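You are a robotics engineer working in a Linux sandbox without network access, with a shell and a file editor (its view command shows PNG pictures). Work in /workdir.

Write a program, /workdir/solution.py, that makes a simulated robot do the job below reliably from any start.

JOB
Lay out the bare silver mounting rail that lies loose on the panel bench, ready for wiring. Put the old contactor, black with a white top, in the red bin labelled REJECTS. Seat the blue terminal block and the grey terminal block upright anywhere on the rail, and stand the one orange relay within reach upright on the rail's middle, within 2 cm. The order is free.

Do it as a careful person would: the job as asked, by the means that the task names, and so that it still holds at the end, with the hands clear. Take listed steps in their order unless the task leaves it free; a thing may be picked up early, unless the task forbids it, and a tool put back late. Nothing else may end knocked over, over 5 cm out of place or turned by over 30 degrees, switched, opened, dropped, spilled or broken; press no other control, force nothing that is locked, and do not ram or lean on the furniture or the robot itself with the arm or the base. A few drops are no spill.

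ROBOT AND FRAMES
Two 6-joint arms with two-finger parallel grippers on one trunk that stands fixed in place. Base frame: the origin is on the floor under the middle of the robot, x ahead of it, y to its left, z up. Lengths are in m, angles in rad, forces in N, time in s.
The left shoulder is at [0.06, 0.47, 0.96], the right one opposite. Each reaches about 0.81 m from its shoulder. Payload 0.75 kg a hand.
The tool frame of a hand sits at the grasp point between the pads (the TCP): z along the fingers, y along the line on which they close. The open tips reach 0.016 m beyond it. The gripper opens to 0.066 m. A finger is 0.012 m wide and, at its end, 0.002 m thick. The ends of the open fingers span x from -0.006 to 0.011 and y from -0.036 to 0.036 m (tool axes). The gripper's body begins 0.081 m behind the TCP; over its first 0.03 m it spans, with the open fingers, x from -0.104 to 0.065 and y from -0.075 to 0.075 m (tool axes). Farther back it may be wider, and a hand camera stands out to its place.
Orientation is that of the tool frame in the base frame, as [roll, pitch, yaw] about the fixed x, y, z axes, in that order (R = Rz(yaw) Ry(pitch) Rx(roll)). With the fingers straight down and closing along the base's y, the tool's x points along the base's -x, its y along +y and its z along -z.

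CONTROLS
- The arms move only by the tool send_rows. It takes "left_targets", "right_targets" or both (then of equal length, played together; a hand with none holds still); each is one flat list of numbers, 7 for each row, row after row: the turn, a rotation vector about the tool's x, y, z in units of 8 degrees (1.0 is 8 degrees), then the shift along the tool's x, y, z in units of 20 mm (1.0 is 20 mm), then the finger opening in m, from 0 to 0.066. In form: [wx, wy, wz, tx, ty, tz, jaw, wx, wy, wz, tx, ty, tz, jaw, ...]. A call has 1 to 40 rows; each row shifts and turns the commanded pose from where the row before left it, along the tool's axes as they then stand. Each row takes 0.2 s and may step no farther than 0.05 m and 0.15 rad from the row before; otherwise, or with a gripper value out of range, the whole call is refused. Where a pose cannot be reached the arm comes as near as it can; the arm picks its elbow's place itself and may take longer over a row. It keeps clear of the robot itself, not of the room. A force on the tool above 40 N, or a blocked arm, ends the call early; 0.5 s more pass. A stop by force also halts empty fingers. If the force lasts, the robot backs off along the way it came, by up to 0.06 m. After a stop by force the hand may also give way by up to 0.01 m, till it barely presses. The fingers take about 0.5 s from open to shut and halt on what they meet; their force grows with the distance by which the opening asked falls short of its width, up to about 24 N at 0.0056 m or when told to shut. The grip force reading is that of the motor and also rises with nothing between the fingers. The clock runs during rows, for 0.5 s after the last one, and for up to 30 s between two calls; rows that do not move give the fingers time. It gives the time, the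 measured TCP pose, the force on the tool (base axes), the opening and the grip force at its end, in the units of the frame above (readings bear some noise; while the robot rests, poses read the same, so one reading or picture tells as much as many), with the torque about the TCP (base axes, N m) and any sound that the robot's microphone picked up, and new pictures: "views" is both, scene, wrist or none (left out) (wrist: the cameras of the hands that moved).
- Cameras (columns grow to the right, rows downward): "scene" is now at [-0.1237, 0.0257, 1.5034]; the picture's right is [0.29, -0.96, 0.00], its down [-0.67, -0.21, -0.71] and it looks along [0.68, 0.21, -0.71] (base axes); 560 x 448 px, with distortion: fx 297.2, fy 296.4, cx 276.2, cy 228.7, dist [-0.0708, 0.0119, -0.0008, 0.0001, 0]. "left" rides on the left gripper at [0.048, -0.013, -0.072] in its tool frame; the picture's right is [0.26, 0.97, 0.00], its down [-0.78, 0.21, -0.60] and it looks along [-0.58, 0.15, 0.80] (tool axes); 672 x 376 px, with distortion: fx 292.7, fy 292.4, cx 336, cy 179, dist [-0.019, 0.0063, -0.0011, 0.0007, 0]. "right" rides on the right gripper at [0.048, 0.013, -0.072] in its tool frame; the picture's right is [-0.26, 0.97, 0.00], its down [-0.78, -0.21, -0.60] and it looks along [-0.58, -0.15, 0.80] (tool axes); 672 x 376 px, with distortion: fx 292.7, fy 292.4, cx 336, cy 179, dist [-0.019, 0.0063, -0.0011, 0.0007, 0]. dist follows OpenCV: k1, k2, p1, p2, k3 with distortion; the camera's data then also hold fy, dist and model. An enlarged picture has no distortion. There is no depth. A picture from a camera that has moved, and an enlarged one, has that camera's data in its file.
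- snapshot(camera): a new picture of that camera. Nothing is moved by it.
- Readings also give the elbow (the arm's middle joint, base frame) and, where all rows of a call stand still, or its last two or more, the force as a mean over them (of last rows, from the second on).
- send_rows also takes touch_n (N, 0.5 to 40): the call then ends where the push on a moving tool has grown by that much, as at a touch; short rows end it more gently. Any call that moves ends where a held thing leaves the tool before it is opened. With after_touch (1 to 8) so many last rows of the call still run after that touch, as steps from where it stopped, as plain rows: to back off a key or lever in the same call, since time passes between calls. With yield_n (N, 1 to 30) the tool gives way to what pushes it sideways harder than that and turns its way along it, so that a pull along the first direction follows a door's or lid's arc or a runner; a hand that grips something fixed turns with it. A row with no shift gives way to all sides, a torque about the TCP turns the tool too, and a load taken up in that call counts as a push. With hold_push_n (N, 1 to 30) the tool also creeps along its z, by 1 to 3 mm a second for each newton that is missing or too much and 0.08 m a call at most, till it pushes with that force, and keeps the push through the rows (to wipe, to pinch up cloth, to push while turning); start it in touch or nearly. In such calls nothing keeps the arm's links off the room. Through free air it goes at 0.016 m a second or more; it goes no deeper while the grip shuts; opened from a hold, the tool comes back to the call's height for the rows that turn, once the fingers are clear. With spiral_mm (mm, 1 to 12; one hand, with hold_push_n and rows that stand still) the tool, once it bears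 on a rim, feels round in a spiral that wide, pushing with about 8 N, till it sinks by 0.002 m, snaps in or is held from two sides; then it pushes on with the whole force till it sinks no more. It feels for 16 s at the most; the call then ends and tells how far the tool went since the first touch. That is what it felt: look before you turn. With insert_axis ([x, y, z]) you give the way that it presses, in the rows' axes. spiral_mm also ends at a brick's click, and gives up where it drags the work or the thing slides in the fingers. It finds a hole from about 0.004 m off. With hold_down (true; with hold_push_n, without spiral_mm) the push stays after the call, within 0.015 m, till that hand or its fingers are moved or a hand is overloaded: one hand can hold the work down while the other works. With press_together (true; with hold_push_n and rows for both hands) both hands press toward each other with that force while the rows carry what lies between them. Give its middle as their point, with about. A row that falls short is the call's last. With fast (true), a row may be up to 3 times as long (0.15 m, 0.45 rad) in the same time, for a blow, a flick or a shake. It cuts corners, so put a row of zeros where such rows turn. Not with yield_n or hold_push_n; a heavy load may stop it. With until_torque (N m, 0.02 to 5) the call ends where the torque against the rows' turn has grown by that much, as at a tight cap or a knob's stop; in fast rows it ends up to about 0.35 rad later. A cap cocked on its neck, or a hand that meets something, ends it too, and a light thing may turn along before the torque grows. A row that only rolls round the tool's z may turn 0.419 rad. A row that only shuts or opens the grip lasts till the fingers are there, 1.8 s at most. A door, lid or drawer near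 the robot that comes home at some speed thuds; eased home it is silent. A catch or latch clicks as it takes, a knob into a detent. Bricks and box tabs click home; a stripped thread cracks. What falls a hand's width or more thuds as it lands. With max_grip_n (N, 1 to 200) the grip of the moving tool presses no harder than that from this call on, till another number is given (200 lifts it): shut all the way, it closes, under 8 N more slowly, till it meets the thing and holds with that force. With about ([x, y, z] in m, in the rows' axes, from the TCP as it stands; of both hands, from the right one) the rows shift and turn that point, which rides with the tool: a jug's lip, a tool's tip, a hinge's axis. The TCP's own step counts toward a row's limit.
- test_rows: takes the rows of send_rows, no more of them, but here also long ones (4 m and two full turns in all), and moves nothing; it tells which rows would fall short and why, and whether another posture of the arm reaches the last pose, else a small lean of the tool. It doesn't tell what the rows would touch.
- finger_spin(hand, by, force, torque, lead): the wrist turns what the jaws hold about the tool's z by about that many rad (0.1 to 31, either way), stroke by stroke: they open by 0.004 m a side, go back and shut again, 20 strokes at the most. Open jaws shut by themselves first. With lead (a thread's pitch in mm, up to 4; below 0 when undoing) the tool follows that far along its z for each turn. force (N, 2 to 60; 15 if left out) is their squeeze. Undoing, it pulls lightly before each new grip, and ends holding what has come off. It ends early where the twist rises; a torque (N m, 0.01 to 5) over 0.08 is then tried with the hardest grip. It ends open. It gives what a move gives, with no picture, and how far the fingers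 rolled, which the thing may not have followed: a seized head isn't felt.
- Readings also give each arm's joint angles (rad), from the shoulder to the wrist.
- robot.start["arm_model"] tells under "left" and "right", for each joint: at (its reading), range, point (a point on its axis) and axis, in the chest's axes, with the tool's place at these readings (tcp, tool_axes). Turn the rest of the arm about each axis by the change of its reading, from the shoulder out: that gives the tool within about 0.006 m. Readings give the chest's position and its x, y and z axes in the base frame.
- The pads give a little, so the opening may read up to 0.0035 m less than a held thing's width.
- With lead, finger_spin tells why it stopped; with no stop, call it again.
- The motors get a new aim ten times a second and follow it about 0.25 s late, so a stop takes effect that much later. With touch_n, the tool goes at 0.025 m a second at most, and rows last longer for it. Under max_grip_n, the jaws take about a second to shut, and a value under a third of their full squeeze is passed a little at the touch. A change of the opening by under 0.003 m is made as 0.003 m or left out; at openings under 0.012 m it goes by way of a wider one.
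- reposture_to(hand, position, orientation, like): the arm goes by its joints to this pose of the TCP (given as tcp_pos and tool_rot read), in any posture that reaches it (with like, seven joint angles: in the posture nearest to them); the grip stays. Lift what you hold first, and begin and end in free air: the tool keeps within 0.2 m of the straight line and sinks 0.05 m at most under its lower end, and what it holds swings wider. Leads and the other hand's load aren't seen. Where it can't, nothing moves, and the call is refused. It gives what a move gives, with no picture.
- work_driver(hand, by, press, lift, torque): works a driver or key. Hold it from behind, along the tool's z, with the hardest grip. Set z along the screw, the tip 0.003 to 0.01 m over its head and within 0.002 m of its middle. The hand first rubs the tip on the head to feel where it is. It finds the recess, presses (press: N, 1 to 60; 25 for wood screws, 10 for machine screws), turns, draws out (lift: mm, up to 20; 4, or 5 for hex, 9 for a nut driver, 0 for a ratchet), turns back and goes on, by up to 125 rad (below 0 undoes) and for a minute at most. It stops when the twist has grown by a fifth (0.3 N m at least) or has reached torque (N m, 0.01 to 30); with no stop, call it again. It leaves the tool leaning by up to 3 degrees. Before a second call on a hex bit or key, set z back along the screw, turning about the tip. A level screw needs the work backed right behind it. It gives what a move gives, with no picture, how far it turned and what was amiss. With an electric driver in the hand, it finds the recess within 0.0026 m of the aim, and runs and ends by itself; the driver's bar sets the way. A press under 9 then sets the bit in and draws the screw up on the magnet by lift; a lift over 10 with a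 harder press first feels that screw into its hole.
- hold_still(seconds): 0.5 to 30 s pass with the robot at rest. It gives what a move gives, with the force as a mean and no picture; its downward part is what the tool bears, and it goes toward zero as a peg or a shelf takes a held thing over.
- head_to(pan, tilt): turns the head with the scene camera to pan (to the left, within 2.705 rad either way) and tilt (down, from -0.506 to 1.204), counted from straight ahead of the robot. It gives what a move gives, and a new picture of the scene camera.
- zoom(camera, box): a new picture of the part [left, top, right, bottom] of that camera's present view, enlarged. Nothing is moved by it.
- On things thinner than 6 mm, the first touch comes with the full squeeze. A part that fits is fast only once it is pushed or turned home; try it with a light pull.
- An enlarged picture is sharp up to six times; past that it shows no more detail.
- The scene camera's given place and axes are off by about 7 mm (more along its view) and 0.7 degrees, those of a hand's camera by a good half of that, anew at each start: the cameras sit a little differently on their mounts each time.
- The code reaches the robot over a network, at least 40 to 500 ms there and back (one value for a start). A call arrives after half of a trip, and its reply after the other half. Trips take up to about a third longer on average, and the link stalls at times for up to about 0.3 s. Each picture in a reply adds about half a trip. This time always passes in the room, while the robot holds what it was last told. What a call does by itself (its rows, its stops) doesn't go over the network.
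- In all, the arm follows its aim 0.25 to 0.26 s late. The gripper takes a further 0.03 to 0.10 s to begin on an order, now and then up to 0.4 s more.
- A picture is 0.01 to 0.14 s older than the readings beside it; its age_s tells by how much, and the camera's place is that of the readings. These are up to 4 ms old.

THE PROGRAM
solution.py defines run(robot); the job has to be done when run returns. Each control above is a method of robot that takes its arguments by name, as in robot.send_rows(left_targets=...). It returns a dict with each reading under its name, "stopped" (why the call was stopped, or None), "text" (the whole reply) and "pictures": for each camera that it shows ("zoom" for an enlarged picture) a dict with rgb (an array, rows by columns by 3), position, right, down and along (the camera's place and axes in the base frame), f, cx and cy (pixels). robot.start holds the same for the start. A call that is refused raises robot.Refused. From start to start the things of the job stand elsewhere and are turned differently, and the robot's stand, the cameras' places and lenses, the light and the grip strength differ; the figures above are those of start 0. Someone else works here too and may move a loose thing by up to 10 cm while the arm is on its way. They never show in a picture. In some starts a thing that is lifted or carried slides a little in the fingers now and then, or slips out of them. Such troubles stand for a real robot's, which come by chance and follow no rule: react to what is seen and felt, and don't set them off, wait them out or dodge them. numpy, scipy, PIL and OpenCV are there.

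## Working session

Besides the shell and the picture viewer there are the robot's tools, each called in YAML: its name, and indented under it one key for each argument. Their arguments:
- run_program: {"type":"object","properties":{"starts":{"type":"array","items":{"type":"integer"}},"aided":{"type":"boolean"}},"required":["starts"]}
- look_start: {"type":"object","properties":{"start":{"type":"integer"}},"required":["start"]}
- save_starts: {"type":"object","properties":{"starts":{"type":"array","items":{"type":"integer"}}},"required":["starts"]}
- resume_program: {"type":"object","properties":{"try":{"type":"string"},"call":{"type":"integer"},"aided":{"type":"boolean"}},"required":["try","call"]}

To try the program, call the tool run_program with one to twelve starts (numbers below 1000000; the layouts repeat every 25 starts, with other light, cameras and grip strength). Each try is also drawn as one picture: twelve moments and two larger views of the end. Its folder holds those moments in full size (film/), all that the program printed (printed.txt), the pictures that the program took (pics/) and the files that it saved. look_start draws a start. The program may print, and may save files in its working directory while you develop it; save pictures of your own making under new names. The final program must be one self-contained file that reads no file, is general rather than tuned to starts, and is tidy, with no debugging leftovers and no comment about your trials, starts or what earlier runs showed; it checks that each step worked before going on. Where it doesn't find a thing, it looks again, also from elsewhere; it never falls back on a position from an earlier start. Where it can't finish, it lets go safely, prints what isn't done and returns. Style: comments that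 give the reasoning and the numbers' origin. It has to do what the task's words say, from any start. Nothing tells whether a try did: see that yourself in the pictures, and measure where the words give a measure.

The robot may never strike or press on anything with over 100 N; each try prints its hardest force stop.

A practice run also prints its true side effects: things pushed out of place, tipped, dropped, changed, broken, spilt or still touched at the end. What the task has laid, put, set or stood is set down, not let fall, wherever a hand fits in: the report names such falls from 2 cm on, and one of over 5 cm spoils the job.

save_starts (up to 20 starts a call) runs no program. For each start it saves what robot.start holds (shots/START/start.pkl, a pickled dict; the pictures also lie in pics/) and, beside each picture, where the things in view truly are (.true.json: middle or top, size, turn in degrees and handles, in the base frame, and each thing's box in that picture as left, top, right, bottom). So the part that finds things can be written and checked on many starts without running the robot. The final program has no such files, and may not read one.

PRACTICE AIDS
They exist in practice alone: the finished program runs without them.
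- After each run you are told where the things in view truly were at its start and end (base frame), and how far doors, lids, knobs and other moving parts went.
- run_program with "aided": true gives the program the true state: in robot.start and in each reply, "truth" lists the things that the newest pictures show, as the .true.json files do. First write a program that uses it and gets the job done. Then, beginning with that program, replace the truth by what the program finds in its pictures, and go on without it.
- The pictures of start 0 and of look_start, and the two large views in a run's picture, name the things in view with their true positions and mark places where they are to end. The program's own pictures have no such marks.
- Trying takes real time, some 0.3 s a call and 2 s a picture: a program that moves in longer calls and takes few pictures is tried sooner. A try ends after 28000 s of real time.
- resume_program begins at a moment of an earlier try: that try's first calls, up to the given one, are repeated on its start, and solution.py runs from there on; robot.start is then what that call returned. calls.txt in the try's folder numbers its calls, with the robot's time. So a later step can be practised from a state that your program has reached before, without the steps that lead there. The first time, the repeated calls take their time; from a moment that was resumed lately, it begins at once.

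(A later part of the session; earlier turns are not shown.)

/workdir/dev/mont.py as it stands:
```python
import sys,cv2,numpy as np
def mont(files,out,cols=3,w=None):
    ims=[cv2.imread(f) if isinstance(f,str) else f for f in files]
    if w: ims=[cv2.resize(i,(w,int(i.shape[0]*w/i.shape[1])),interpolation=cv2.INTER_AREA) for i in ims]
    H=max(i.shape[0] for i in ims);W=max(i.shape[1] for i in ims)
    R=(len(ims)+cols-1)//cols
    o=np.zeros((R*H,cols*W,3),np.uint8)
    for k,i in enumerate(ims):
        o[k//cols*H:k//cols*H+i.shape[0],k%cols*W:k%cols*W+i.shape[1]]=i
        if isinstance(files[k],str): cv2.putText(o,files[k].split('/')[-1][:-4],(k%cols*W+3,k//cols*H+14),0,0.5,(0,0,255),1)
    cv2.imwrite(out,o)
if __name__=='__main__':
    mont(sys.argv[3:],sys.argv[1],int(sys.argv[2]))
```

```bash
cd /workdir && sed -n 260,490p src/4_hand.py
```

```text
                self.anchor()
            if self.held and self.width < NARROWEST_HOLD:
                raise Slipped(f"the {self.held} slipped out")
            if cut_short:
                raise Trouble(f"the {self.side} arm {'was stopped' if reply['stopped'] else 'fell short'}")
        return reply

    def follow(self, legs, step, touching=False):
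        """Go along legs of close readings, leading each joint by what it takes to move it its way."""
        lead = wanted = self.lead
        wrist_lead = inv(self.led(self.reading, lead)) @ self.command       # small, and simply kept
        commands, joints = [], np.arange(3)
        last_ways, turned_at = np.zeros(3), np.full(3, np.inf)
        for leg in legs:
            poses = paced(leg, step)
            angles = self.arm_angles(poses)
            for index, pose in enumerate(poses):
                ahead = angles[index:] - angles[index]
                ahead[np.abs(ahead) < 0.0015] = 0              # under a millimetre is no reason to reverse
                ways = np.sign(ahead[(ahead != 0).argmax(0), joints])
                wanted = np.where(ways, self.breakaway[(ways > 0).astype(int), joints], wanted)
                if angles[index, 2] < STRETCHED and ways[1] != ways[2]:
                    # The joint that waits leans the same way as the other, which makes the force read
                    # least. The shoulder stays within its band. Beside a lifting shoulder, which bears
                    # most, the elbow is led past its band's unsure edge, by 3 mm at the hand.
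                    idle, busy = (2, 1) if abs(ahead[:, 1]).max() > abs(ahead[:, 2]).max() else (1, 2)
                    ways[idle] = 0
                    wanted[idle] = np.interp(ways[busy] * idle / 2, (-1, 1), self.breakaway[:, idle])
                    wanted[2] -= 0.01 * (ways[1] < 0)
                turned_at = np.where(ways * last_ways < 0, angles[index], turned_at)
                last_ways = np.where(ways, ways, last_ways)
                while True:
                    lead = lead + np.clip(wanted - lead, -TAKE_UP, TAKE_UP)
                    commands.append(self.led(pose, lead) @ wrist_lead)
                    # At a leg's ends the hand waits for the whole take-up.
                    if 0 < index < len(poses) - 1 or np.allclose(lead, wanted):
                        break
        reply = self.send(commands)
        if not touching:
            self.learn(last_ways, self.lead - lead, np.abs(angles[-1] - turned_at))
        return reply

    def learn(self, ways, misses, runs):
        """Correct the breakaway leads by what each joint missed its last run by."""
        # After a short last run, a joint may be ahead merely because it trailed in the run before.
        for joint in np.flatnonzero((ways != 0) & (ways * misses > -runs)):
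            edges, way = self.breakaway[:, joint], int(ways[joint] > 0)
            edges[way] += misses[joint]
            edges[1 - way] = edges[way] - ways[joint] * np.clip(edges[1] - edges[0], 0, WIDEST_BAND[joint])
        self.breakaway = np.clip(self.breakaway, -MOST_LEAD, MOST_LEAD)

    def go(self, *poses, step=None, touching=False):
        step = step or (CARRY_STEP if self.held else FREE_STEP)
        stops = [self.pose, *poses]
        paths = [self.readings_for(self.glide(a, b)) for a, b in zip(stops, stops[1:])
                 if a is stops[0] or not np.allclose(a, b)]
        paths[0][0] = self.reading
        return self.follow([leg for path in paths for leg in self.stairs(path, 1.5 * step)], step, touching)

    def is_at(self, pose, slack):
        """Whether the hand is within slack (along the base's x, y, z) and 2 degrees of a pose."""
        return norm((self.pose - pose)[:3, 3] / slack) < 1 and angle_between(self.pose, pose) < 2 * DEG

    def home_in(self, pose, slack):
        """Go to a pose and make up for what the soft joints miss it by: 2 mm a move, at best."""
        for _ in range(4):
            if self.is_at(pose, slack):
                break
            # Once the wrist is right, it is left alone.
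            right = angle_between(self.pose, pose) < 1.5 * DEG
            self.go(pose_of(pose[:3, 3], self.pose[:3, :3]) if right else pose, step=FINE_STEP)

    def gaps(self, tools, obstacles):
        """The least room about the hand and what it holds, for a stack of poses."""
        gaps = np.minimum(*hand_gaps(tools, round(self.width, 3), obstacles))
        if self.held:
            load = carry(tools @ self.grip, SHAPES[self.held].frame)
            gaps = np.minimum(gaps, np.minimum(obstacles.gap(load), load[..., 2] - BENCH_Z).min(1))
        return gaps

    def lifted_clear(self, pose, gap):
        """The pose, raised till there is this much room about the hand."""
        poses = np.array([self.raised(pose, pose[2, 3] + rise) for rise in np.arange(0, 0.2, 0.005)])
        return poses[np.argmax(np.minimum(self.gaps(poses, self.bench.obstacles()), gap))]

    def travel(self, pose):
        """Up, across and down to a pose, no higher than it takes to keep clear."""
        obstacles, start = self.bench.obstacles(), self.pose
        ends = np.array([start, pose])
        end_gaps = self.gaps(ends, obstacles)
        for height in np.linspace(min(ends[:, 2, 3].min(), HIGH), HIGH + 0.05, 25):
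            over = [self.raised(end, height) for end in ends]
            across = self.glide(*over)
            # Near either end the room may shrink to what there is at that end.
            wanted = end_gaps + 0.4 * norm(across[:, None, :3, 3] - ends[:, :3, 3], axis=2) - 0.003
            if (self.gaps(across, obstacles) >= np.minimum(wanted.min(1), TRAVEL_GAP)).all():
                break
        self.go(*over, pose)

    def withdraw(self):
        """Back out along the fingers and upward, till the readings show that it has happened."""
        start = self.pose
        for _ in range(3):
            self.go(shifted(backed(start, 0.01 if self.held else 0.035), 0.02 * UP), step=FINE_STEP)
            if (self.pose - start)[2, 3] > 0.016:
                break

    def is_parked(self):
        return norm((self.reading - self.parking)[:3, 3]) < 0.08

    def come_out(self, pose):
        """Travel to a pose over the bench; from the parking place, by the gate and from above."""
        if self.is_parked():
            self.go(self.gate, self.raised(pose, HIGH), pose)
        else:
            self.travel(pose)

    def park(self):
        if not self.is_parked():
            start = self.pose
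            by_gate = [self.gate] if abs(start[1, 3]) < 0.55 or start[2, 3] < HIGH else []
            self.go(self.raised(start, HIGH), *by_gate, self.parking)

    def hold(self, name, grip=None):
        """Note what is in the fingers from now on (None for nothing)."""
        self.breakaway = self.breakaway + SAG.get(self.held, 0) - SAG.get(name, 0)
        self.held, self.grip = name, grip

    def set_fingers(self, opening):
        self.opening = opening
        self.send([self.command] * 4)

    # ------------------------------------------------------------ seeing

    def picture(self):
        """A new picture of the hand camera, with the camera's pose in the tool frame."""
        view = View(self.send([self.command], views="wrist")["pictures"][self.side], close=True)
        view.pose = self.mount
        return view

    def calibrate(self):
        """The camera sits some millimetres off its given place: find it by the open fingers."""
        view = self.picture()
        fingers = [(finger_shape(round(self.width, 4)), np.eye(4))]
        fit(view, fingers, {"camera": free_play(0.004, 0.001)}, (30, 20, 10, 6, 3))
        if agreement(view, fingers, 0)[0] > LIKELY:
            self.mount = view.pose

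    def find_grip(self, view):
        """Fit the held thing in the tool frame, since it may have slid; returns the agreement."""
        shape, to_tool = SHAPES[self.held], inv(self.pose)
        others = [(finger_shape(round(self.width, 4)), np.eye(4))]
        others += [(other, to_tool @ pose) for other, pose in things_of(self.bench.poses)]
        # Flat between the pads, it can shift along them and swing about their axis, but little else.
        play = np.array([0.006, 0.002, 0.006, 0.02, 0.15, 0.02])
        best = refine(view, self.held, self.grip, others, play, (14, 8, 5, 3, 3))
        unmoved = best[0]
        if unmoved < 0.88:
            # Try it swung, and nearer or farther; its shift across the picture is sought for each.
            middle, axes = middle_of(self.held, self.grip) * (1, 0, 1), levelled(self.grip, (0, 1, 0))
            away, guesses = (middle - view.pose[:3, 3]) * (1, 0, 1), []
            for swing in np.arange(-45, 46, 9) * DEG:
                for share in (-0.1, 0, 0.1, 0.2):
                    guess = pose_of(middle + share * away, turn((0, swing, 0)) @ axes) @ pose_of(-shape.middle)
                    line = outline(view, [(shape, guess)] + others[:1], 0)
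                    if line is not None:
                        guesses.append((*best_shift(view, line, 80, 4), guess))
            for shift, _, guess in sorted(guesses, key=lambda guess: -guess[1])[:6]:
                guess = fit(view, [(shape, guess)] + others, {0: play}, (), [0], shift=shift)[0][1]
                found = refine(view, self.held, guess, others, play, (16, 10, 6, 3, 3))
                if found[0] > max(best[0], unmoved + 0.08) and abs(middle_of(self.held, found[1])[1]) < 0.003:
                    best = found
        if best[0] > LIKELY - 0.1:
            self.grip = best[1]
        return best[0]

    def look(self, focus=None, far=False, strict=False):
        """Find the hand in the map by its camera, chiefly by the focus; returns the view if that worked.

        From afar the estimate may be off by 40 mm and 6 degrees (the errors of the scene camera and
        of the arm together); after a first look, by a few millimetres. It is trouble if the focus is
        not where the map has it, or, when strict, any other thing near it. With no focus in view,
        the thing that shows best stands in for it.
        """
        view = self.picture()
        if self.held:
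            self.find_grip(view)
        names, guess = list(self.bench.poses), self.pose
        first = things_of(self.bench.poses) + [(finger_shape(round(self.width, 4)), guess)]
        if self.held:
            first.append((SHAPES[self.held], guess @ self.grip))
        riding, pivot = range(len(names), len(first)), guess[:3, 3]
        view.pose = guess @ self.mount
        lines = [outline(view, first, k) for k in range(len(names))]
        counts = {name: len(line.points) for name, line in zip(names, lines) if line}
        if max(counts.values(), default=0) < FEWEST_POINTS:
            return None
        chief = names.index(focus if counts.get(focus, 0) >= FEWEST_POINTS else max(counts, key=counts.get))
        depth = np.median(view.project(carry(first[chief][1], lines[chief].points))[1])
        radius = int(view.focal[0] * (0.045 if far else 0.015) / depth)
        shifts = [None]
        shifts.insert(0 if far else 1, best_shift(view, lines[chief], radius, 2 + radius // 40)[0])
        camera_play = {"camera": free_play(0.012, 0.04) if far else free_play(0.004, 0.012)}
        play = {**camera_play, **{k: level_play(0.002, 0.03) for k in range(len(names))}}
        fits = []
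        for shift in shifts:
            view.pose, things = guess @ self.mount, first
            if shift is not None:
                things = fit(view, things, camera_play, (12,), [chief], riding, pivot, shift)
            things = fit(view, things, play, (20, 12, 8, 5, 3, 3)[0 if far else 1:], None, riding, pivot)
            matches = {name: agreement(view, things, k) for k, name in enumerate(names)}
            scores = {name: score for name, (score, count) in matches.items()
                      if count >= (FEWEST_POINTS // 2 if name == names[chief] else 2 * FEWEST_POINTS)}
            fits.append((scores.get(names[chief], 0) + np.mean([*scores.values()] or [0]), scores, things, view.pose))
            if fits[-1][0] > 2 * SURE:
                break
        _, scores, things, view.pose = max(fits, key=lambda found: found[0])
        if scores.get(names[chief], 0) < LIKELY:
            if names[chief] == focus:
                raise Trouble(f"the {focus} is not where it was")
            return None
        for name, score in scores.items():
            if strict and score < 0.3 and norm(self.bench.poses[name][:3, 3] - pivot) < 0.25:
                raise Trouble(f"the {name} is not where it was")
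        frame = self.arm_frames(self.reading)
        self.error = inv(frame) @ view.pose @ inv(self.mount) @ inv(self.reading) @ frame
        self.bench.poses.update({name: things[names.index(name)][1] for name in scores if scores[name] > LIKELY})
        return view
```

```bash
cd /workdir && cat src/5_plan.py src/6_job.py
```

```text
# ---------------------------------------------------------------- planning
# A cost of about 1 is a slight drawback; inf rules a choice out.

PAD_X = 0.003            # the pads' middle, along the tool's x
FINGER_ROOM = 0.024      # the fingers open this much wider than the thing
BY_WAY_COST = 14         # for setting a thing down on the way and taking it anew
MAX_LEAN = 66 * DEG      # of the fingers, from straight down; the camera's clearance often allows less

# tool: its pose in the thing's frame. skew: how far the closing fingers are to turn the thing first.
Grasp = namedtuple("Grasp", "tool width cost skew", defaults=(0, 0))

# Where a part can be gripped: the axis along which the fingers close, the point between them, the
# width there, and a cost. A block's ends leave only 5 mm of room a side; its top and shoulders
# give a little more reach. The contactor hangs best from high up, unless it lies on its side.
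BLOCK_GRIPS = [(1, (0, 0, 0.025), 0.016, 0), (0, (0, 0, 0.016), 0.056, 5), (1, (0, 0, 0.034), 0.016, 2),
               (1, (0.015, 0, 0.029), 0.016, 4), (1, (-0.015, 0, 0.029), 0.016, 4)]
GRIPS = {
    "blue block": BLOCK_GRIPS, "grey block": BLOCK_GRIPS,
    "relay": [(axis, (0, 0, height), 0.035, cost) for axis in (0, 1) for height, cost in ((0.03, 0), (0.04, 2))],
    "contactor": [(0, (0, 0, 0.058), 0.044, 0), (1, (0, 0, 0.066), 0.041, 1), (0, (0, 0, 0.038), 0.044, 1)],
}


@lru_cache(maxsize=None)
def grasps_for(name):
    """Each grip from all round its axis, and with the pads' middle or (costlier) their very tips."""
    grasps = []
    for axis, point, width, cost in GRIPS[name]:
        # Only something thin turns readily between closing fingers.
        skews = (0, 15, -15, 30, -30) if width < 0.02 and point[0] == 0 else (0,)
        for heading in np.array([0, np.pi]) + (np.pi / 2 if axis == 0 else 0):
            for tilt in np.arange(-180, 180, 7.5) * DEG:
                for depth, extra in ((0.006, 0), (0.010, 2), (0.014, 8)):
                    tool = pose_of(point, tool_axes(heading, tilt)) @ pose_of((-PAD_X, 0, -depth))
                    grasps += [Grasp(tool, width, cost + extra + abs(skew) / 4, skew * DEG) for skew in skews]
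    return grasps


def tool_at(pose, grasp):
    """The tool's pose for taking a thing that stands at pose."""
    return pose_of(pose[:3, 3], turn(grasp.skew * UP) @ pose[:3, :3]) @ grasp.tool


def opening_for(grasp):
    return min(grasp.width + FINGER_ROOM + 0.03 * abs(grasp.skew), OPEN)


def crowding(gap, least, ample):
    return np.where(gap < least, np.inf, 8 * ramp(gap, ample, least) ** 2)


def station_costs(hand, name, poses, grasps, obstacles, taking=False):
    """The cost of having the thing in each grasp (columns) at each of its poses (rows)."""
    if taking:
        tools = np.array([tool_at(pose, grasp) for pose in poses for grasp in grasps])
    else:
        tools = (poses[:, None] @ np.array([grasp.tool for grasp in grasps])).reshape(-1, 4, 4)
    station, which = np.divmod(np.arange(len(tools)), len(grasps))
    costs = np.full(len(tools), np.inf)
    live = np.flatnonzero((lean_of(tools @ pose_of(axes=FINGERS_DOWN)) < MAX_LEAN) & (np.abs(tools[:, 2, 1]) < 0.35))
    if not len(live):
        return costs.reshape(len(poses), -1)
    tools = tools[live]
    # The arm must also reach the pose from which it comes down: into the bin, from over its wall.
    levels = carry(poses, SHAPES[name].corners)[..., 2].min(1)
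    above = backed(tools, 0.015)
    above[:, 2, 3] += np.where(np.abs(levels - BENCH_Z - BIN_FLOOR) < 0.001, 0.075, 0.02)[station[live]]
    reach = np.maximum(norm(hand.wrist_of(tools), axis=1), norm(hand.wrist_of(above), axis=1))
    roll, bend, spin = np.abs(hand.wrist_angles(tools))
    high = tools.copy()
    high[:, 2, 3] = HIGH
    awkward = (bend < 0.35) | (roll > 1.6) | (spin > 2.7) | ~hand.wrist_allows(hand.within_reach(high))
    middles = carry(poses, SHAPES[name].middle[None])[station[live], 0]
    cost = (np.where(reach > FULL_REACH, np.inf, 9 * ramp(reach, 0.53, FULL_REACH) ** 2)
            + np.where(awkward, np.inf, 0.5 * spin)
            + 3 * (lean_of(tools @ pose_of(axes=FINGERS_DOWN)) / MAX_LEAN) ** 2
            + 60 * norm((middles - carry(tools, [(PAD_X, 0, 0.006)])[:, 0])[:, :2], axis=1))    # it would swing
    openings = np.array([opening_for(grasp) for grasp in grasps])[which[live]]
    for opening in np.unique(openings):
        chosen = np.flatnonzero((openings == opening) & np.isfinite(cost))
        for part in np.array_split(chosen, len(chosen) // 1000 + 1) if len(chosen) else ():
            fingers, body = np.min([hand_gaps(backed(tools[part], back), opening, obstacles)
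                                    for back in (0, 0.02, 0.04)], axis=0)
            cost[part] += crowding(fingers, 0.003, 0.018) + crowding(body, 0.002, 0.03)
    costs[live] = cost
    return costs.reshape(len(poses), -1)


def room_costs(name, poses, obstacles, least, ample):
    """The cost of how near the thing itself comes to others at each pose."""
    points = carry(poses, SHAPES[name].frame)
    return crowding(obstacles.gap(points, above=points[..., 2].min() + 0.003).min(1), least, ample)


def goals_for(name, bench, axes, obstacles):
    """The poses in which the job wants a thing (now lying with these axes), and their costs."""
    if name == "contactor":
        rests = [(UPRIGHT, 0)] + ([(axes, 4)] if axes[2, 2] < 0.5 else [])
        choices = [
            (resting(name, turn(yaw * UP) @ rest, x, y, BIN_FLOOR), cost)
            for rest, cost in rests for yaw in np.arange(0, 360, 15) * DEG
            for x in np.linspace(-0.032, 0.032, 5) for y in np.linspace(-0.04, 0.04, 5)]
    elif name == "relay":
        choices = [(pose_of(RAIL_TOP * UP, turn(quarter * np.pi / 2 * UP)), 0) for quarter in range(4)]
    else:
        # Blocks stand across the rail, as they are wired, between the relay's place and an end.
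        choices = [
            (pose_of((side * along, 0, RAIL_TOP), turn(facing * np.pi / 2 * UP)), cost)
            for along, cost in ((0.05, 4), (0.06, 1), (0.07, 0), (0.078, 1.5))
            for side in (1, -1) for facing in (1, -1)]
    poses = bench.poses[BASES[name]] @ np.array([pose for pose, _ in choices])
    costs = np.array([cost for _, cost in choices]) + room_costs(name, poses, obstacles, 0.008, 0.025)
    return poses[np.isfinite(costs)], costs[np.isfinite(costs)]


def spots_for(name, bench, axes, obstacles):
    """Poses on free mat, well in from the bench's edge, and their costs. An upended thing is laid flat."""
    free = (distance_to(~bench.top) > 0.05) & IN_REACH & (obstacles.gap(GRID) > 0.045)
    rests = [(UPRIGHT, 0)] + ([(rest.axes, 10) for rest in RESTS[name][1:-1]] if axes[2, 2] < 0.5 else [])
    choices = [(resting(name, turn(yaw * UP) @ rest, x, y), cost) for x, y, _ in GRID[::12, ::12][free[::12, ::12]]
               for rest, cost in rests for yaw in np.arange(0, 360, 20) * DEG]
    if not choices:
        return np.zeros((0, 4, 4)), np.zeros(0)
    poses = np.array([pose for pose, _ in choices])
    costs = np.array([cost for _, cost in choices]) + room_costs(name, poses, obstacles, 0.02, 0.05)
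    return poses[np.isfinite(costs)], costs[np.isfinite(costs)]


Move = namedtuple("Move", "cost hand grasp goal base")     # base: the bin or rail, None for a spot


class Planner:
    """Chooses how to move one thing from where it is: straight to a goal, or to a spot on the way."""

    def __init__(self, name, pose, bench, hands):
        self.name, self.pose, self.bench, self.hands = name, pose, bench, hands
        self.obstacles = bench.obstacles(without=name)
        self.grasps = grasps_for(name)
        self.goals = goals_for(name, bench, levelled(pose), self.obstacles)

    def costs(self, hand, poses, grasps, taking=False):
        return station_costs(hand, self.name, poses, grasps, self.obstacles, taking)

    def best_of(self, starts, poses, pose_costs, base=None):
        """The cheapest move to one of the poses; starts lists (hand, grasps, their costs so far)."""
        best = Move(np.inf, None, None, None, None)
        ways = 4 * norm((poses - self.pose)[:, :2, 3], axis=1)
        for hand, grasps, so_far in starts:
            if len(grasps) and len(poses):
                total = self.costs(hand, poses, grasps) + so_far + (pose_costs + ways)[:, None]
                row, column = np.unravel_index(total.argmin(), total.shape)
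                if total[row, column] < best.cost:
                    best = Move(total[row, column], hand, grasps[column], poses[row], base)
        return best

    def onward_costs(self, spots):
        """For each spot, the cost of the best move from there to a goal."""
        goals, goal_costs = self.goals
        if not len(goals):
            return np.full(len(spots), 60.0)
        # With no such move, a spot nearer to the goal is still some gain.
        onward = 60 + 40 * norm(spots[:, :2, 3] - goals[:, :2, 3].mean(0), axis=1)
        plain = [grasp for grasp in self.grasps if grasp.cost <= 5 and not grasp.skew]
        for hand in self.hands:
            ends = (self.costs(hand, goals, plain) + goal_costs[:, None]).min(0) + [grasp.cost for grasp in plain]
            good = [k for k in np.argsort(ends)[:12] if np.isfinite(ends[k])]
            if good:
                from_spots = self.costs(hand, spots, [plain[k] for k in good])
                onward = np.minimum(onward, (from_spots + ends[good]).min(1))
        return onward

    def choose(self, starts):
        direct = self.best_of(starts, *self.goals, BASES[self.name])
        if direct.cost < BY_WAY_COST + 8:
            return direct
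        spots, costs = spots_for(self.name, self.bench, levelled(self.pose), self.obstacles)
        if not len(spots):
            return direct
        by_way = self.best_of(starts, spots, costs + BY_WAY_COST + self.onward_costs(spots))
        return by_way if by_way.cost < direct.cost else direct

    def from_bench(self, failed=()):
        """The best move with any hand and grasp; tool poses like those that failed cost more."""
        starts = []
        for hand in self.hands:
            costs = self.costs(hand, self.pose[None], self.grasps, taking=True)[0]
            for k in np.flatnonzero(np.isfinite(costs)):
                costs[k] += self.grasps[k].cost + 3 * sum(
                    angle_between(tool_at(self.pose, self.grasps[k]), tool) < 25 * DEG for tool in failed)
            good = [k for k in np.argsort(costs)[:60] if np.isfinite(costs[k])]
            starts.append((hand, [self.grasps[k] for k in good], costs[good]))
        return self.choose(starts)

    def in_hand(self, hand):
        """The best move for a thing as the hand now holds it; with none, back to where it was."""
        move = self.choose([(hand, [Grasp(inv(hand.grip), hand.width)], 0)])
        return move if move.hand else self.back(hand)

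    def back(self, hand):
        return Move(np.inf, hand, Grasp(inv(hand.grip), hand.width), self.pose, None)


# ---------------------------------------------------------------- the job

MOST_MOVES = 24          # four things take four to seven; the rest is for mishaps
HOVER = 0.012            # the last look before setting down is from this high
PRESS = 0.003            # aimed this far past a touch, the soft arm bears on it with about 1 N
OVER_ALL = 0.11          # above the bench: over the tallest thing, wherever that may have been put


def persist(move):
    """A move well clear of everything meets nothing; where friction stops it, it is taken up again."""
    for _ in range(5):
        try:
            return move()
        except Trouble as trouble:
            print(f"Going on, though {trouble}.")
    move()


class Job:
    def __init__(self, robot):
        self.bench = Bench(robot)
        self.hands = [Hand(robot, side, self.bench) for side in SHOULDERS]
        self.failed = {name: [] for name in BASES}       # the tool poses of takes that went wrong

    def planner(self, name, pose):
        return Planner(name, pose, self.bench, self.hands)

    def take(self, name, hand, grasp):
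        """Close in on a thing in three steps, looking after each, and grip it."""
        def target():
            tool = tool_at(self.bench.poses[name], grasp)
            if norm(hand.within_reach(tool) - tool) > 0.004:
                raise Trouble(f"the {name} is farther than it seemed")
            return tool

        hand.opening = opening_for(grasp)
        # Drawn back and toward the camera's side, the hand has the thing in the picture's middle.
        hand.come_out(hand.lifted_clear(target() @ pose_of((0.025, 0, -0.09)), 0.04))
        if not hand.look(name, far=True, strict=not self.failed[name]):
            raise Trouble(f"the {name} does not show in the hand's camera")
        hand.travel(backed(target(), 0.045))
        hand.look(name)
        hand.home_in(backed(target(), 0.03), 0.003)
        hand.look(name)
        for _ in range(3):
            hand.home_in(target(), 0.0025)
            hand.look(name)
            if hand.is_at(target(), 0.0035):
                break
        hand.set_fingers(0)
        # The pads give, so the opening reads up to 3.5 mm less than the width.
        if not -0.005 < hand.width - grasp.width < 0.003:
            hand.set_fingers(opening_for(grasp))
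            raise Trouble(f"the fingers did not close squarely on the {name}")
        hand.hold(name, inv(grasp.tool))
        del self.bench.poses[name]

    def set_down(self, hand, move, strict=False):
        """Bring the held thing over its goal, line it up by sight and lower it till it bears."""
        name, planned_grip = hand.held, hand.grip
        relative = inv(self.bench.poses[move.base]) @ move.goal if move.base else move.goal

        def target(height):
            goal = self.bench.poses[move.base] @ relative if move.base else relative
            if np.isfinite(move.cost) and angle_between(hand.grip, planned_grip) > 8 * DEG and np.isinf(station_costs(
                    hand, name, goal[None], [Grasp(inv(hand.grip), hand.width)], self.bench.obstacles())).all():
                raise Trouble(f"the {name} has slid too far in the fingers")
            return shifted(goal @ inv(hand.grip), height * UP)

        far = target(0.05) if move.base == "bin" else backed(target(0), 0.05)
        hand.travel(hand.lifted_clear(far, 0.025))
        seen = hand.look(move.base, far=True, strict=strict)
        hand.travel(target(2 * HOVER))
        seen = hand.look(move.base, far=not seen) or seen
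        if move.base and not seen:
            raise Trouble(f"the {move.base} does not show in the hand's camera")
        # The relay is no wider than the rail, so 5 mm aside it would miss one of the flanges.
        aside = 0.003 if name == "relay" and move.base else 0.006
        slack = np.array([aside, aside, 0.006])
        for _ in range(4):
            hand.home_in(target(HOVER), 0.75 * slack)
            hand.look(move.base)
            if hand.is_at(target(HOVER), slack):
                self.lower(hand, target, move.base)
                if not move.base or abs(carry(inv(self.bench.poses[move.base]), (hand.pose @ hand.grip)[:3, 3])[1]
                                        - relative[1, 3]) < aside:
                    return
        raise Trouble(f"the {name} could not be lined up")

    def lower(self, hand, target, base):
        """Lower the held thing till it bears; target(height) is the tool's pose that much above.

        The joints' friction drowns so light a touch in the force reading. So the thing is down when
        the camera shows no gap, or when the hand twice fails to follow.
        """
        halts, gap = 0, HOVER
        for _ in range(10):
            aim = target(min(gap, 0) - PRESS * (1 + halts))
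            hand.go(aim, step=0.004, touching=True)
            halts = halts + 1 if (hand.pose - aim)[2, 3] > PRESS * (0.7 + halts) else 0
            seen = hand.look(base)
            gap = (hand.pose - target(0))[2, 3]
            if (seen and base and gap < 0.002) or halts == 2:
                break
        if base and gap > 0.006:
            raise Trouble(f"the {hand.held} does not go down")

    def step_back(self, hand, origin):
        """Carry the held thing high over where it came from, and see what has changed on the bench."""
        hand.go(*(shifted(end, max(BENCH_Z + OVER_ALL - lowest_of(hand.held, end @ hand.grip), 0) * UP)
                  for end in (hand.pose, origin @ inv(hand.grip))))
        self.bench.glance()

    def deliver(self, hand, origin):
        """Lift the gripped thing and set it down: as planned anew after each trouble, at last where it was."""
        for attempt in range(5):
            try:
                if attempt:
                    self.step_back(hand, origin)
                else:
                    hand.withdraw()
                hand.find_grip(hand.picture())
                planner = self.planner(hand.held, origin)
                return self.set_down(hand, planner.in_hand(hand) if attempt < 3 else planner.back(hand), not attempt)
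            except Slipped:
                raise
            except Trouble as trouble:
                print(f"Trying again, as {trouble}.")
        # With nothing else left it is lowered where it hangs, so that it is never let fall.
        pose = hand.pose @ hand.grip
        down = shifted(hand.pose, (self.bench.level_under(hand.held, pose) - lowest_of(hand.held, pose)) * UP)
        self.lower(hand, lambda height: shifted(down, height * UP), None)

    def let_go(self, hand):
        """Open the fingers, and note where the thing should now be for the survey to check."""
        name, pose = hand.held, hand.pose @ hand.grip
        hand.hold(None)
        place = middle_of(name, pose)[:2]
        self.bench.poses[name] = resting(name, levelled(pose), *place, self.bench.level_under(name, pose))
        hand.set_fingers(min(hand.width + FINGER_ROOM, OPEN))

    def move(self, name, move):
        hand, origin = move.hand, self.bench.poses[name]
        try:
            self.take(name, hand, move.grasp)
            self.deliver(hand, origin)
        except Trouble as trouble:
            print(f"Looking again, as {trouble}.")
            self.failed[name].append(tool_at(origin, move.grasp))
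        if hand.held:
            self.let_go(hand)
        persist(hand.withdraw)
        persist(hand.park)

    def look_around(self):
        """Seek what the survey has missed: with the head turned aside, then with each hand from above."""
        bench = self.bench
        for aside in (0.4, -0.4, 0):
            bench.turn_head(bench.pan + aside)
            bench.update(bench.overview(), bench.missing(), least=SURE)
        for hand in self.hands:
            way = GRID[bench.top & IN_REACH].mean(0) - hand.shoulder
            place = (*(hand.shoulder + 0.4 * way / norm(way))[:2], HIGH)         # an easy reach
            for aside in np.array([-75, 0, 75]) * DEG:
                if bench.missing():
                    persist(lambda: hand.come_out(pose_of(place, tool_axes(np.arctan2(way[1], way[0]) + aside, 0))))
                    view = hand.look(far=True)
                    if view:
                        bench.update(view, bench.missing())
            persist(hand.park)

    def next_move(self):
        for name in BASES:
            if name in self.bench.poses and BASES[name] in self.bench.poses and not self.bench.is_done(name):
                move = self.planner(name, self.bench.poses[name]).from_bench(self.failed[name])
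                if move.hand:
                    return name, move
        return None, None

    def do(self):
        for hand in self.hands:
            persist(hand.park)
            hand.calibrate()
        self.bench.aim()
        for moves_left in reversed(range(MOST_MOVES + 1)):
            self.bench.survey()
            if self.bench.missing():
                self.look_around()
            name, move = self.next_move()
            if not name or not moves_left:
                break
            self.move(name, move)

    def report(self):
        undone = [name for name in BASES if not self.bench.is_done(name)]
        for name in self.bench.missing():
            print(f"The {name} was not found.")
        for name in undone:
            print(f"Not done: the {name} is not {'in' if BASES[name] == 'bin' else 'on'} the {BASES[name]}.")
        if not undone:
            print("Done: the contactor is in the bin, and the relay and both blocks stand on the rail.")


def run(robot):
    job = Job(robot)
    try:
        job.do()
    except (Trouble, robot.Refused) as trouble:
        print(f"Giving up, as {trouble}.")
    job.report()
```

```bash
cd /workdir && cat dev/hook.py dev/rep.py dev/util.py dev/t_plan.py; ls runs
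```

```text
# ================= DEV HOOKS =================
import time as _t, pickle as _pk, traceback as _tb
np.set_printoptions(precision=1, suppress=True, linewidth=200)
_LOG = open("dev.txt", "w"); _N = [0]; _LAST = {}
def _p(*a): print(*a, file=_LOG, flush=True)
def _draw(view, things, tag):
    im = np.clip(view.rgb[:, :, ::-1], 0, 255).astype(np.uint8).copy()
    for k in range(len(things)):
        o = outline(view, things, k)
        if o is None: continue
        t, ok = find_edges(view, o, 3)
        for uv, g, tt in zip(o.pixels, ok, t):
            cv2.circle(im, tuple(int(v) for v in uv.round()), 1, (0, 255, 255) if g and abs(tt) < 1.5 else (255, 0, 255), -1)
    _N[0] += 1; cv2.imwrite(f"v{_N[0]:03d}_{tag}.jpg", im); return _N[0]
def _wrap(cls, name):
    def deco(f):
        old = getattr(cls, name)
        setattr(cls, name, lambda self, *a, **k: f(old, self, *a, **k))
    return deco
def _yaw(T): return np.degrees(np.arctan2(T[1, 0], T[0, 0]))
@_wrap(Hand, "picture")
def _(old, self):
    _LAST["view"] = old(self); return _LAST["view"]
@_wrap(Hand, "look")
def _(old, self, focus=None, **k):
    p0, g0, ok = self.pose, self.grip, False
    state = ({a: b for a, b in vars(self).items() if a not in ("robot", "bench")}, dict(self.bench.poses), focus, k)
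    try:
        r = old(self, focus, **k); ok = True if r else None; return r
    finally:
        v = _LAST["view"]; T = v.pose @ inv(self.mount)
        th = things_of(self.bench.poses) + [(finger_shape(round(self.width, 4)), T)] + ([(SHAPES[self.held], T @ self.grip)] if self.held else [])
        n = _draw(v, th, "look"); names = list(self.bench.poses) + ["fing", "held"]
        pic = dict(_LAST["reply"]["pictures"][self.side]); pic["rgb"] = cv2.imencode(".png", pic["rgb"])[1]
        _pk.dump((state, pic, {a: b for a, b in _LAST["reply"].items() if a != "pictures"}), open(f"look{n:03d}.pkl", "wb"))
        sc = " ".join(f"{names[i][:4]}{s:.2f}/{c}" for i in range(len(th)) for s, c in [agreement(v, th, i)] if c >= 15)
        _p(f"  look{n} {focus} {'far' if k.get('far') else ''} {'' if ok else 'UNSEEN' if ok is None else 'FAIL'} dp", (T - p0)[:3, 3] * 1e3, "dr", np.degrees(turn_vector(T @ inv(p0))), sc,
           *(("dgrip", (self.grip - g0)[:3, 3] * 1e3, np.degrees(turn_vector(self.grip @ inv(g0))), f"low {(lowest_of(self.held, T @ self.grip) - BENCH_Z) * 1e3:.1f} lean {np.degrees(lean_of(T @ self.grip)):.1f}") if self.held else ()))
@_wrap(Hand, "calibrate")
def _(old, self):
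    m = self.mount; old(self); _p("calib", self.side, (self.mount - m)[:3, 3] * 1e3)
@_wrap(Hand, "follow")
def _(old, self, legs, *a, **k):
    r = old(self, legs, *a, **k); path = np.concatenate(legs)
    _p(f"    go {norm((path[-1] - path[0])[:3, 3]) * 1e3:.0f}mm miss", (self.reading - path[-1])[:3, 3] * 1e3, f"{np.degrees(angle_between(self.reading, path[-1])):.1f}deg d{norm(self.wrist_of(self.pose)) * 1e3:.0f} legs {len(legs)} F{norm(r[self.side + '_force']):.0f}", f"t={r['t']:.0f}", "lead", (self.lead * 1e3).round().astype(int), "sh", (self.breakaway[:, 1] * 1e3).round().astype(int),
       "SHORT" if "short" in r["text"] else "")
    return r
@_wrap(Hand, "set_fingers")
def _(old, self, o, *a, **k):
    old(self, o, *a, **k); _p(f"  fingers {o * 1e3:.0f} -> {self.width * 1e3:.1f}")
@_wrap(Bench, "overview")
def _(old, self):
    _LAST["ov"] = old(self); return _LAST["ov"]
@_wrap(Bench, "survey")
def _(old, self):
    t = _t.time(); sc = old(self); n = _draw(_LAST["ov"], things_of(self.poses), "survey")
    _p(f"survey{n}", " | ".join(f"{k[:4]} {sc[k]:.2f} {T[0,3]*1e3:.0f},{T[1,3]*1e3:.0f},{(lowest_of(k,T)-BENCH_Z)*1e3:.0f} y{_yaw(T):.0f} l{np.degrees(lean_of(T)):.0f}{' DONE' if k in BASES and self.is_done(k) else ''}" for k, T in self.poses.items()), "MISSING" if len(self.poses) < 6 else "", f"{_t.time() - t:.0f}s")
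    _pk.dump((self.poses, self.top, self.clutter), open(f"map{n:03d}.pkl", "wb")); return sc
@_wrap(Job, "move")
def _(old, self, name, m):
    T = tool_at(self.bench.poses[name], m.grasp)
    _p(f"MOVE {name} {m.hand.side} cost {m.cost:.1f} w{m.grasp.width * 1e3:.0f} gc{m.grasp.cost:.0f} skew {np.degrees(m.grasp.skew):.0f} tilt {-np.degrees(np.arcsin(T[2, 0])):.0f} reach {norm(m.hand.wrist_of(T)):.3f} -> {m.base}", m.goal[:2, 3] * 1e3)
    return old(self, name, m)
@_wrap(Job, "take")
def _(old, self, *a):
    try: return old(self, *a)
    except Trouble as e: _p(" TROUBLE(take)", e); raise
@_wrap(Job, "set_down")
def _(old, self, hand, m, *a, **k):
    _p(f" SET cost {m.cost:.1f} {m.base}", m.goal[:2, 3] * 1e3 if m.hand else None)
    try: return old(self, hand, m, *a, **k)
    except Trouble as e: _p(" TROUBLE(set)", e); raise
@_wrap(Job, "look_around")
def _(old, self):
    _p("AROUND", self.bench.missing()); old(self); _p(" still", self.bench.missing())
@_wrap(Hand, "anchor")
def _(old, self):
    r = self.reading; old(self); _p("    ANCHOR", (self.reading - r)[:3, 3] * 1e3, _LAST.get("reply", {}).get("stopped") or "")
_J = []
class _Spy:
    def __init__(s, r): s.r = r; s.start = r.start
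    def __getattr__(s, n): return getattr(s.r, n)
    def send_rows(s, **k):
        r = s.r.send_rows(**k); _LAST["reply"] = r
        _J.append((k, {a: b for a, b in r.items() if a != "pictures"})); return r
    def reposture_to(s, **k):
        try: r = s.r.reposture_to(**k)
        except s.r.Refused as e: _p("    REFUSED", e); raise
        _J.append((k, {a: b for a, b in r.items() if a != "pictures"})); return r
_run = run
def run(robot):
    try: _run(_Spy(robot))
    except Exception: _p(_tb.format_exc()); __import__('sys').tracebacklimit = 0; raise
    finally: _pk.dump(({a: b for a, b in robot.start.items() if a != "pictures"}, _J), open("rows.pkl", "wb"))
import sys,glob,re
for d in sorted(glob.glob(f'/workdir/runs/{sys.argv[1]}_*'),key=lambda d:int(d.split('start')[1])):
    L=open(d+'/dev.txt').read().split('\n'); o=[]
    for l in L:
        if l.startswith('MOVE'):
            m=re.match(r'MOVE (\w+).* (left|right) cost (\S+) w(\d+) gc(\S+) skew (\S+) tilt (\S+) reach (\S+) -> (\w+)',l); o.append(f'{m[1][:4]}/{m[2][0]} c{float(m[3]):.0f} t{m[7]}'+(f' w56' if m[4]=='56' else '')+(f' s{m[6]}' if m[6] not in('0','-0') else '')+('>spot' if m[9]=='None' else ''))
        elif 'TROUBLE' in l: o.append('['+l.strip()[8:60]+']')
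        elif 'Error' in l: o.append(l)
        elif 'UNSEEN' in l: o.append('unseen')
        elif 'SHORT' in l: o.append('short')
        elif 'MISSING' in l: o.append('MISSING')
    last=[l for l in L if l.startswith('survey')][-1:] or ['']
    print(d.split('start')[1],'L',int(d.split('start')[1])%25,'done',last[0].count('DONE'),'|',', '.join(o))
import sys,pickle,glob,time,json; sys.path.insert(0,'/workdir/dev')
from sol import *
from mont import mont
np.set_printoptions(precision=1,suppress=True,linewidth=170)
def truth_poses(tr):
    out={};bl=[]
    for t in tr:
        c=t.get('centre',t.get('top')); n=t['name']
        if n not in('contactor','terminal block','mounting rail','relay','rejects bin','picking bin'): continue
        T=pose_of((c[0],c[1],BENCH_Z),turn((0,0,np.radians(t['yaw']))))
        if n=='terminal block': bl.append(T)
        else: out[{'mounting rail':'rail','rejects bin':'bin','picking bin':'bin'}.get(n,n)]=T
    if len(bl)==2: out['blue block'],out['grey block']=bl
    return out
def draw(view,things,scale=1):
    im=cv2.resize(np.clip(view.rgb[:,:,::-1],0,255).astype(np.uint8),None,fx=scale,fy=scale,interpolation=cv2.INTER_CUBIC)
    for k in range(len(things)):
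        o=outline(view,things,k)
        if o is None: continue
        t,ok=find_edges(view,o,3)
        for uv,g,tt in zip(o.pixels,ok,t):
            p=((uv+0.5)*scale-0.5).round().astype(int)
            cv2.circle(im,tuple(int(v) for v in p),1,(0,255,255) if g and abs(tt)<1.5 else (255,0,255),-1)
    return im
def yaw(T): return np.degrees(np.arctan2(T[1,0],T[0,0]))
def replay(f):
    (state,poses,focus,k),pic,reply=pickle.load(open(f,'rb'))
    pic=dict(pic); pic['rgb']=cv2.imdecode(pic['rgb'],1)
    class R:
        start={'head pan, tilt':[0,0]}
        def send_rows(**k): return {**reply,'pictures':{state['side']:pic}}
    b=Bench(R); b.poses=poses
    h=Hand.__new__(Hand); vars(h).update(state); h.robot=R; h.bench=b
    def picture():
        h.note(reply); h.v=View(pic,close=True); h.v.pose=h.mount; return h.v
    h.picture=picture
    return h,focus,k
def shown(h):
    T=h.v.pose@inv(h.mount)
    return things_of(h.bench.poses)+[(finger_shape(round(h.width,4)),T)]+([(SHAPES[h.held],T@h.grip)] if h.held else [])
def load_pic(f):
    d=json.load(open(f[:-4]+'.json')); d['rgb']=cv2.imread(f)[:,:,::-1].copy(); return d
from util import *
import json
extra={0:(0.651,0.287,102),1:(0.724,0.213,67),2:(0.704,0.15,134),6:(0.715,0.334,165)}
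P0,top,cl=pickle.load(open('map_25.pkl','rb'))
for s in [int(a) for a in sys.argv[1:]] or range(25):
    th={}
    for c in ['scene','left','right']:
        for t in json.load(open(f'../shots/{s}/pics/000_{c}.true.json'))['things']: th[(t['name'],tuple(t.get('centre',t.get('top',()))))]=t
    tp=truth_poses(th.values())
    if 'bin' not in tp:
        x,y,a=extra.get(s,(0.68,0.25,17*s)); tp['bin']=pose_of((x,y,BENCH_Z),turn((0,0,a*DEG)))
    class R: start=pickle.load(open(f'../shots/{s}/start.pkl','rb'))
    b=Bench(R); b.poses=tp; b.top=top if s!=12 else pickle.load(open('map_37.pkl','rb'))[1]
    hands=[Hand(R,k,b) for k in SHOULDERS]; o='';t0=time.time()
    for n in('contactor','grey block','relay','blue block'):
        o+=' | '+n[:3]
        for k in range(3):
            m=Planner(n,b.poses[n],b,hands).from_bench()
            if m.hand is None: o+=' NONE';break
            T=tool_at(b.poses[n],m.grasp)
            o+=f' {m.hand.side[0]}{m.cost:.0f}/w{m.grasp.width*1e3:.0f}g{m.grasp.cost:.0f}s{m.grasp.skew/DEG:.0f}/{np.degrees(np.arcsin(T[2,0]))*-1:.0f}'
            b.poses[n]=m.goal
            if b.is_done(n): break
    print(s,o,f'{time.time()-t0:.0f}s',flush=True)
002_start1
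004_start7
005_start14
005_start7
006_start25
006_start26
006_start27
006_start28
006_start29
006_start30
006_start31
006_start33
006_start34
006_start35
006_start36
006_start37
007_start12
007_start23
008_start23
009_start12
009_start23
009_start5
010_start23
011_start12
011_start23
011_start5
012_start107
012_start111
012_start114
012_start115
012_start116
012_start119
012_start120
012_start121
012_start37
013_start107
013_start111
013_start114
013_start115
013_start116
013_start119
013_start120
013_start121
014_start111
015_start111
015_start115
015_start119
015_start120
```

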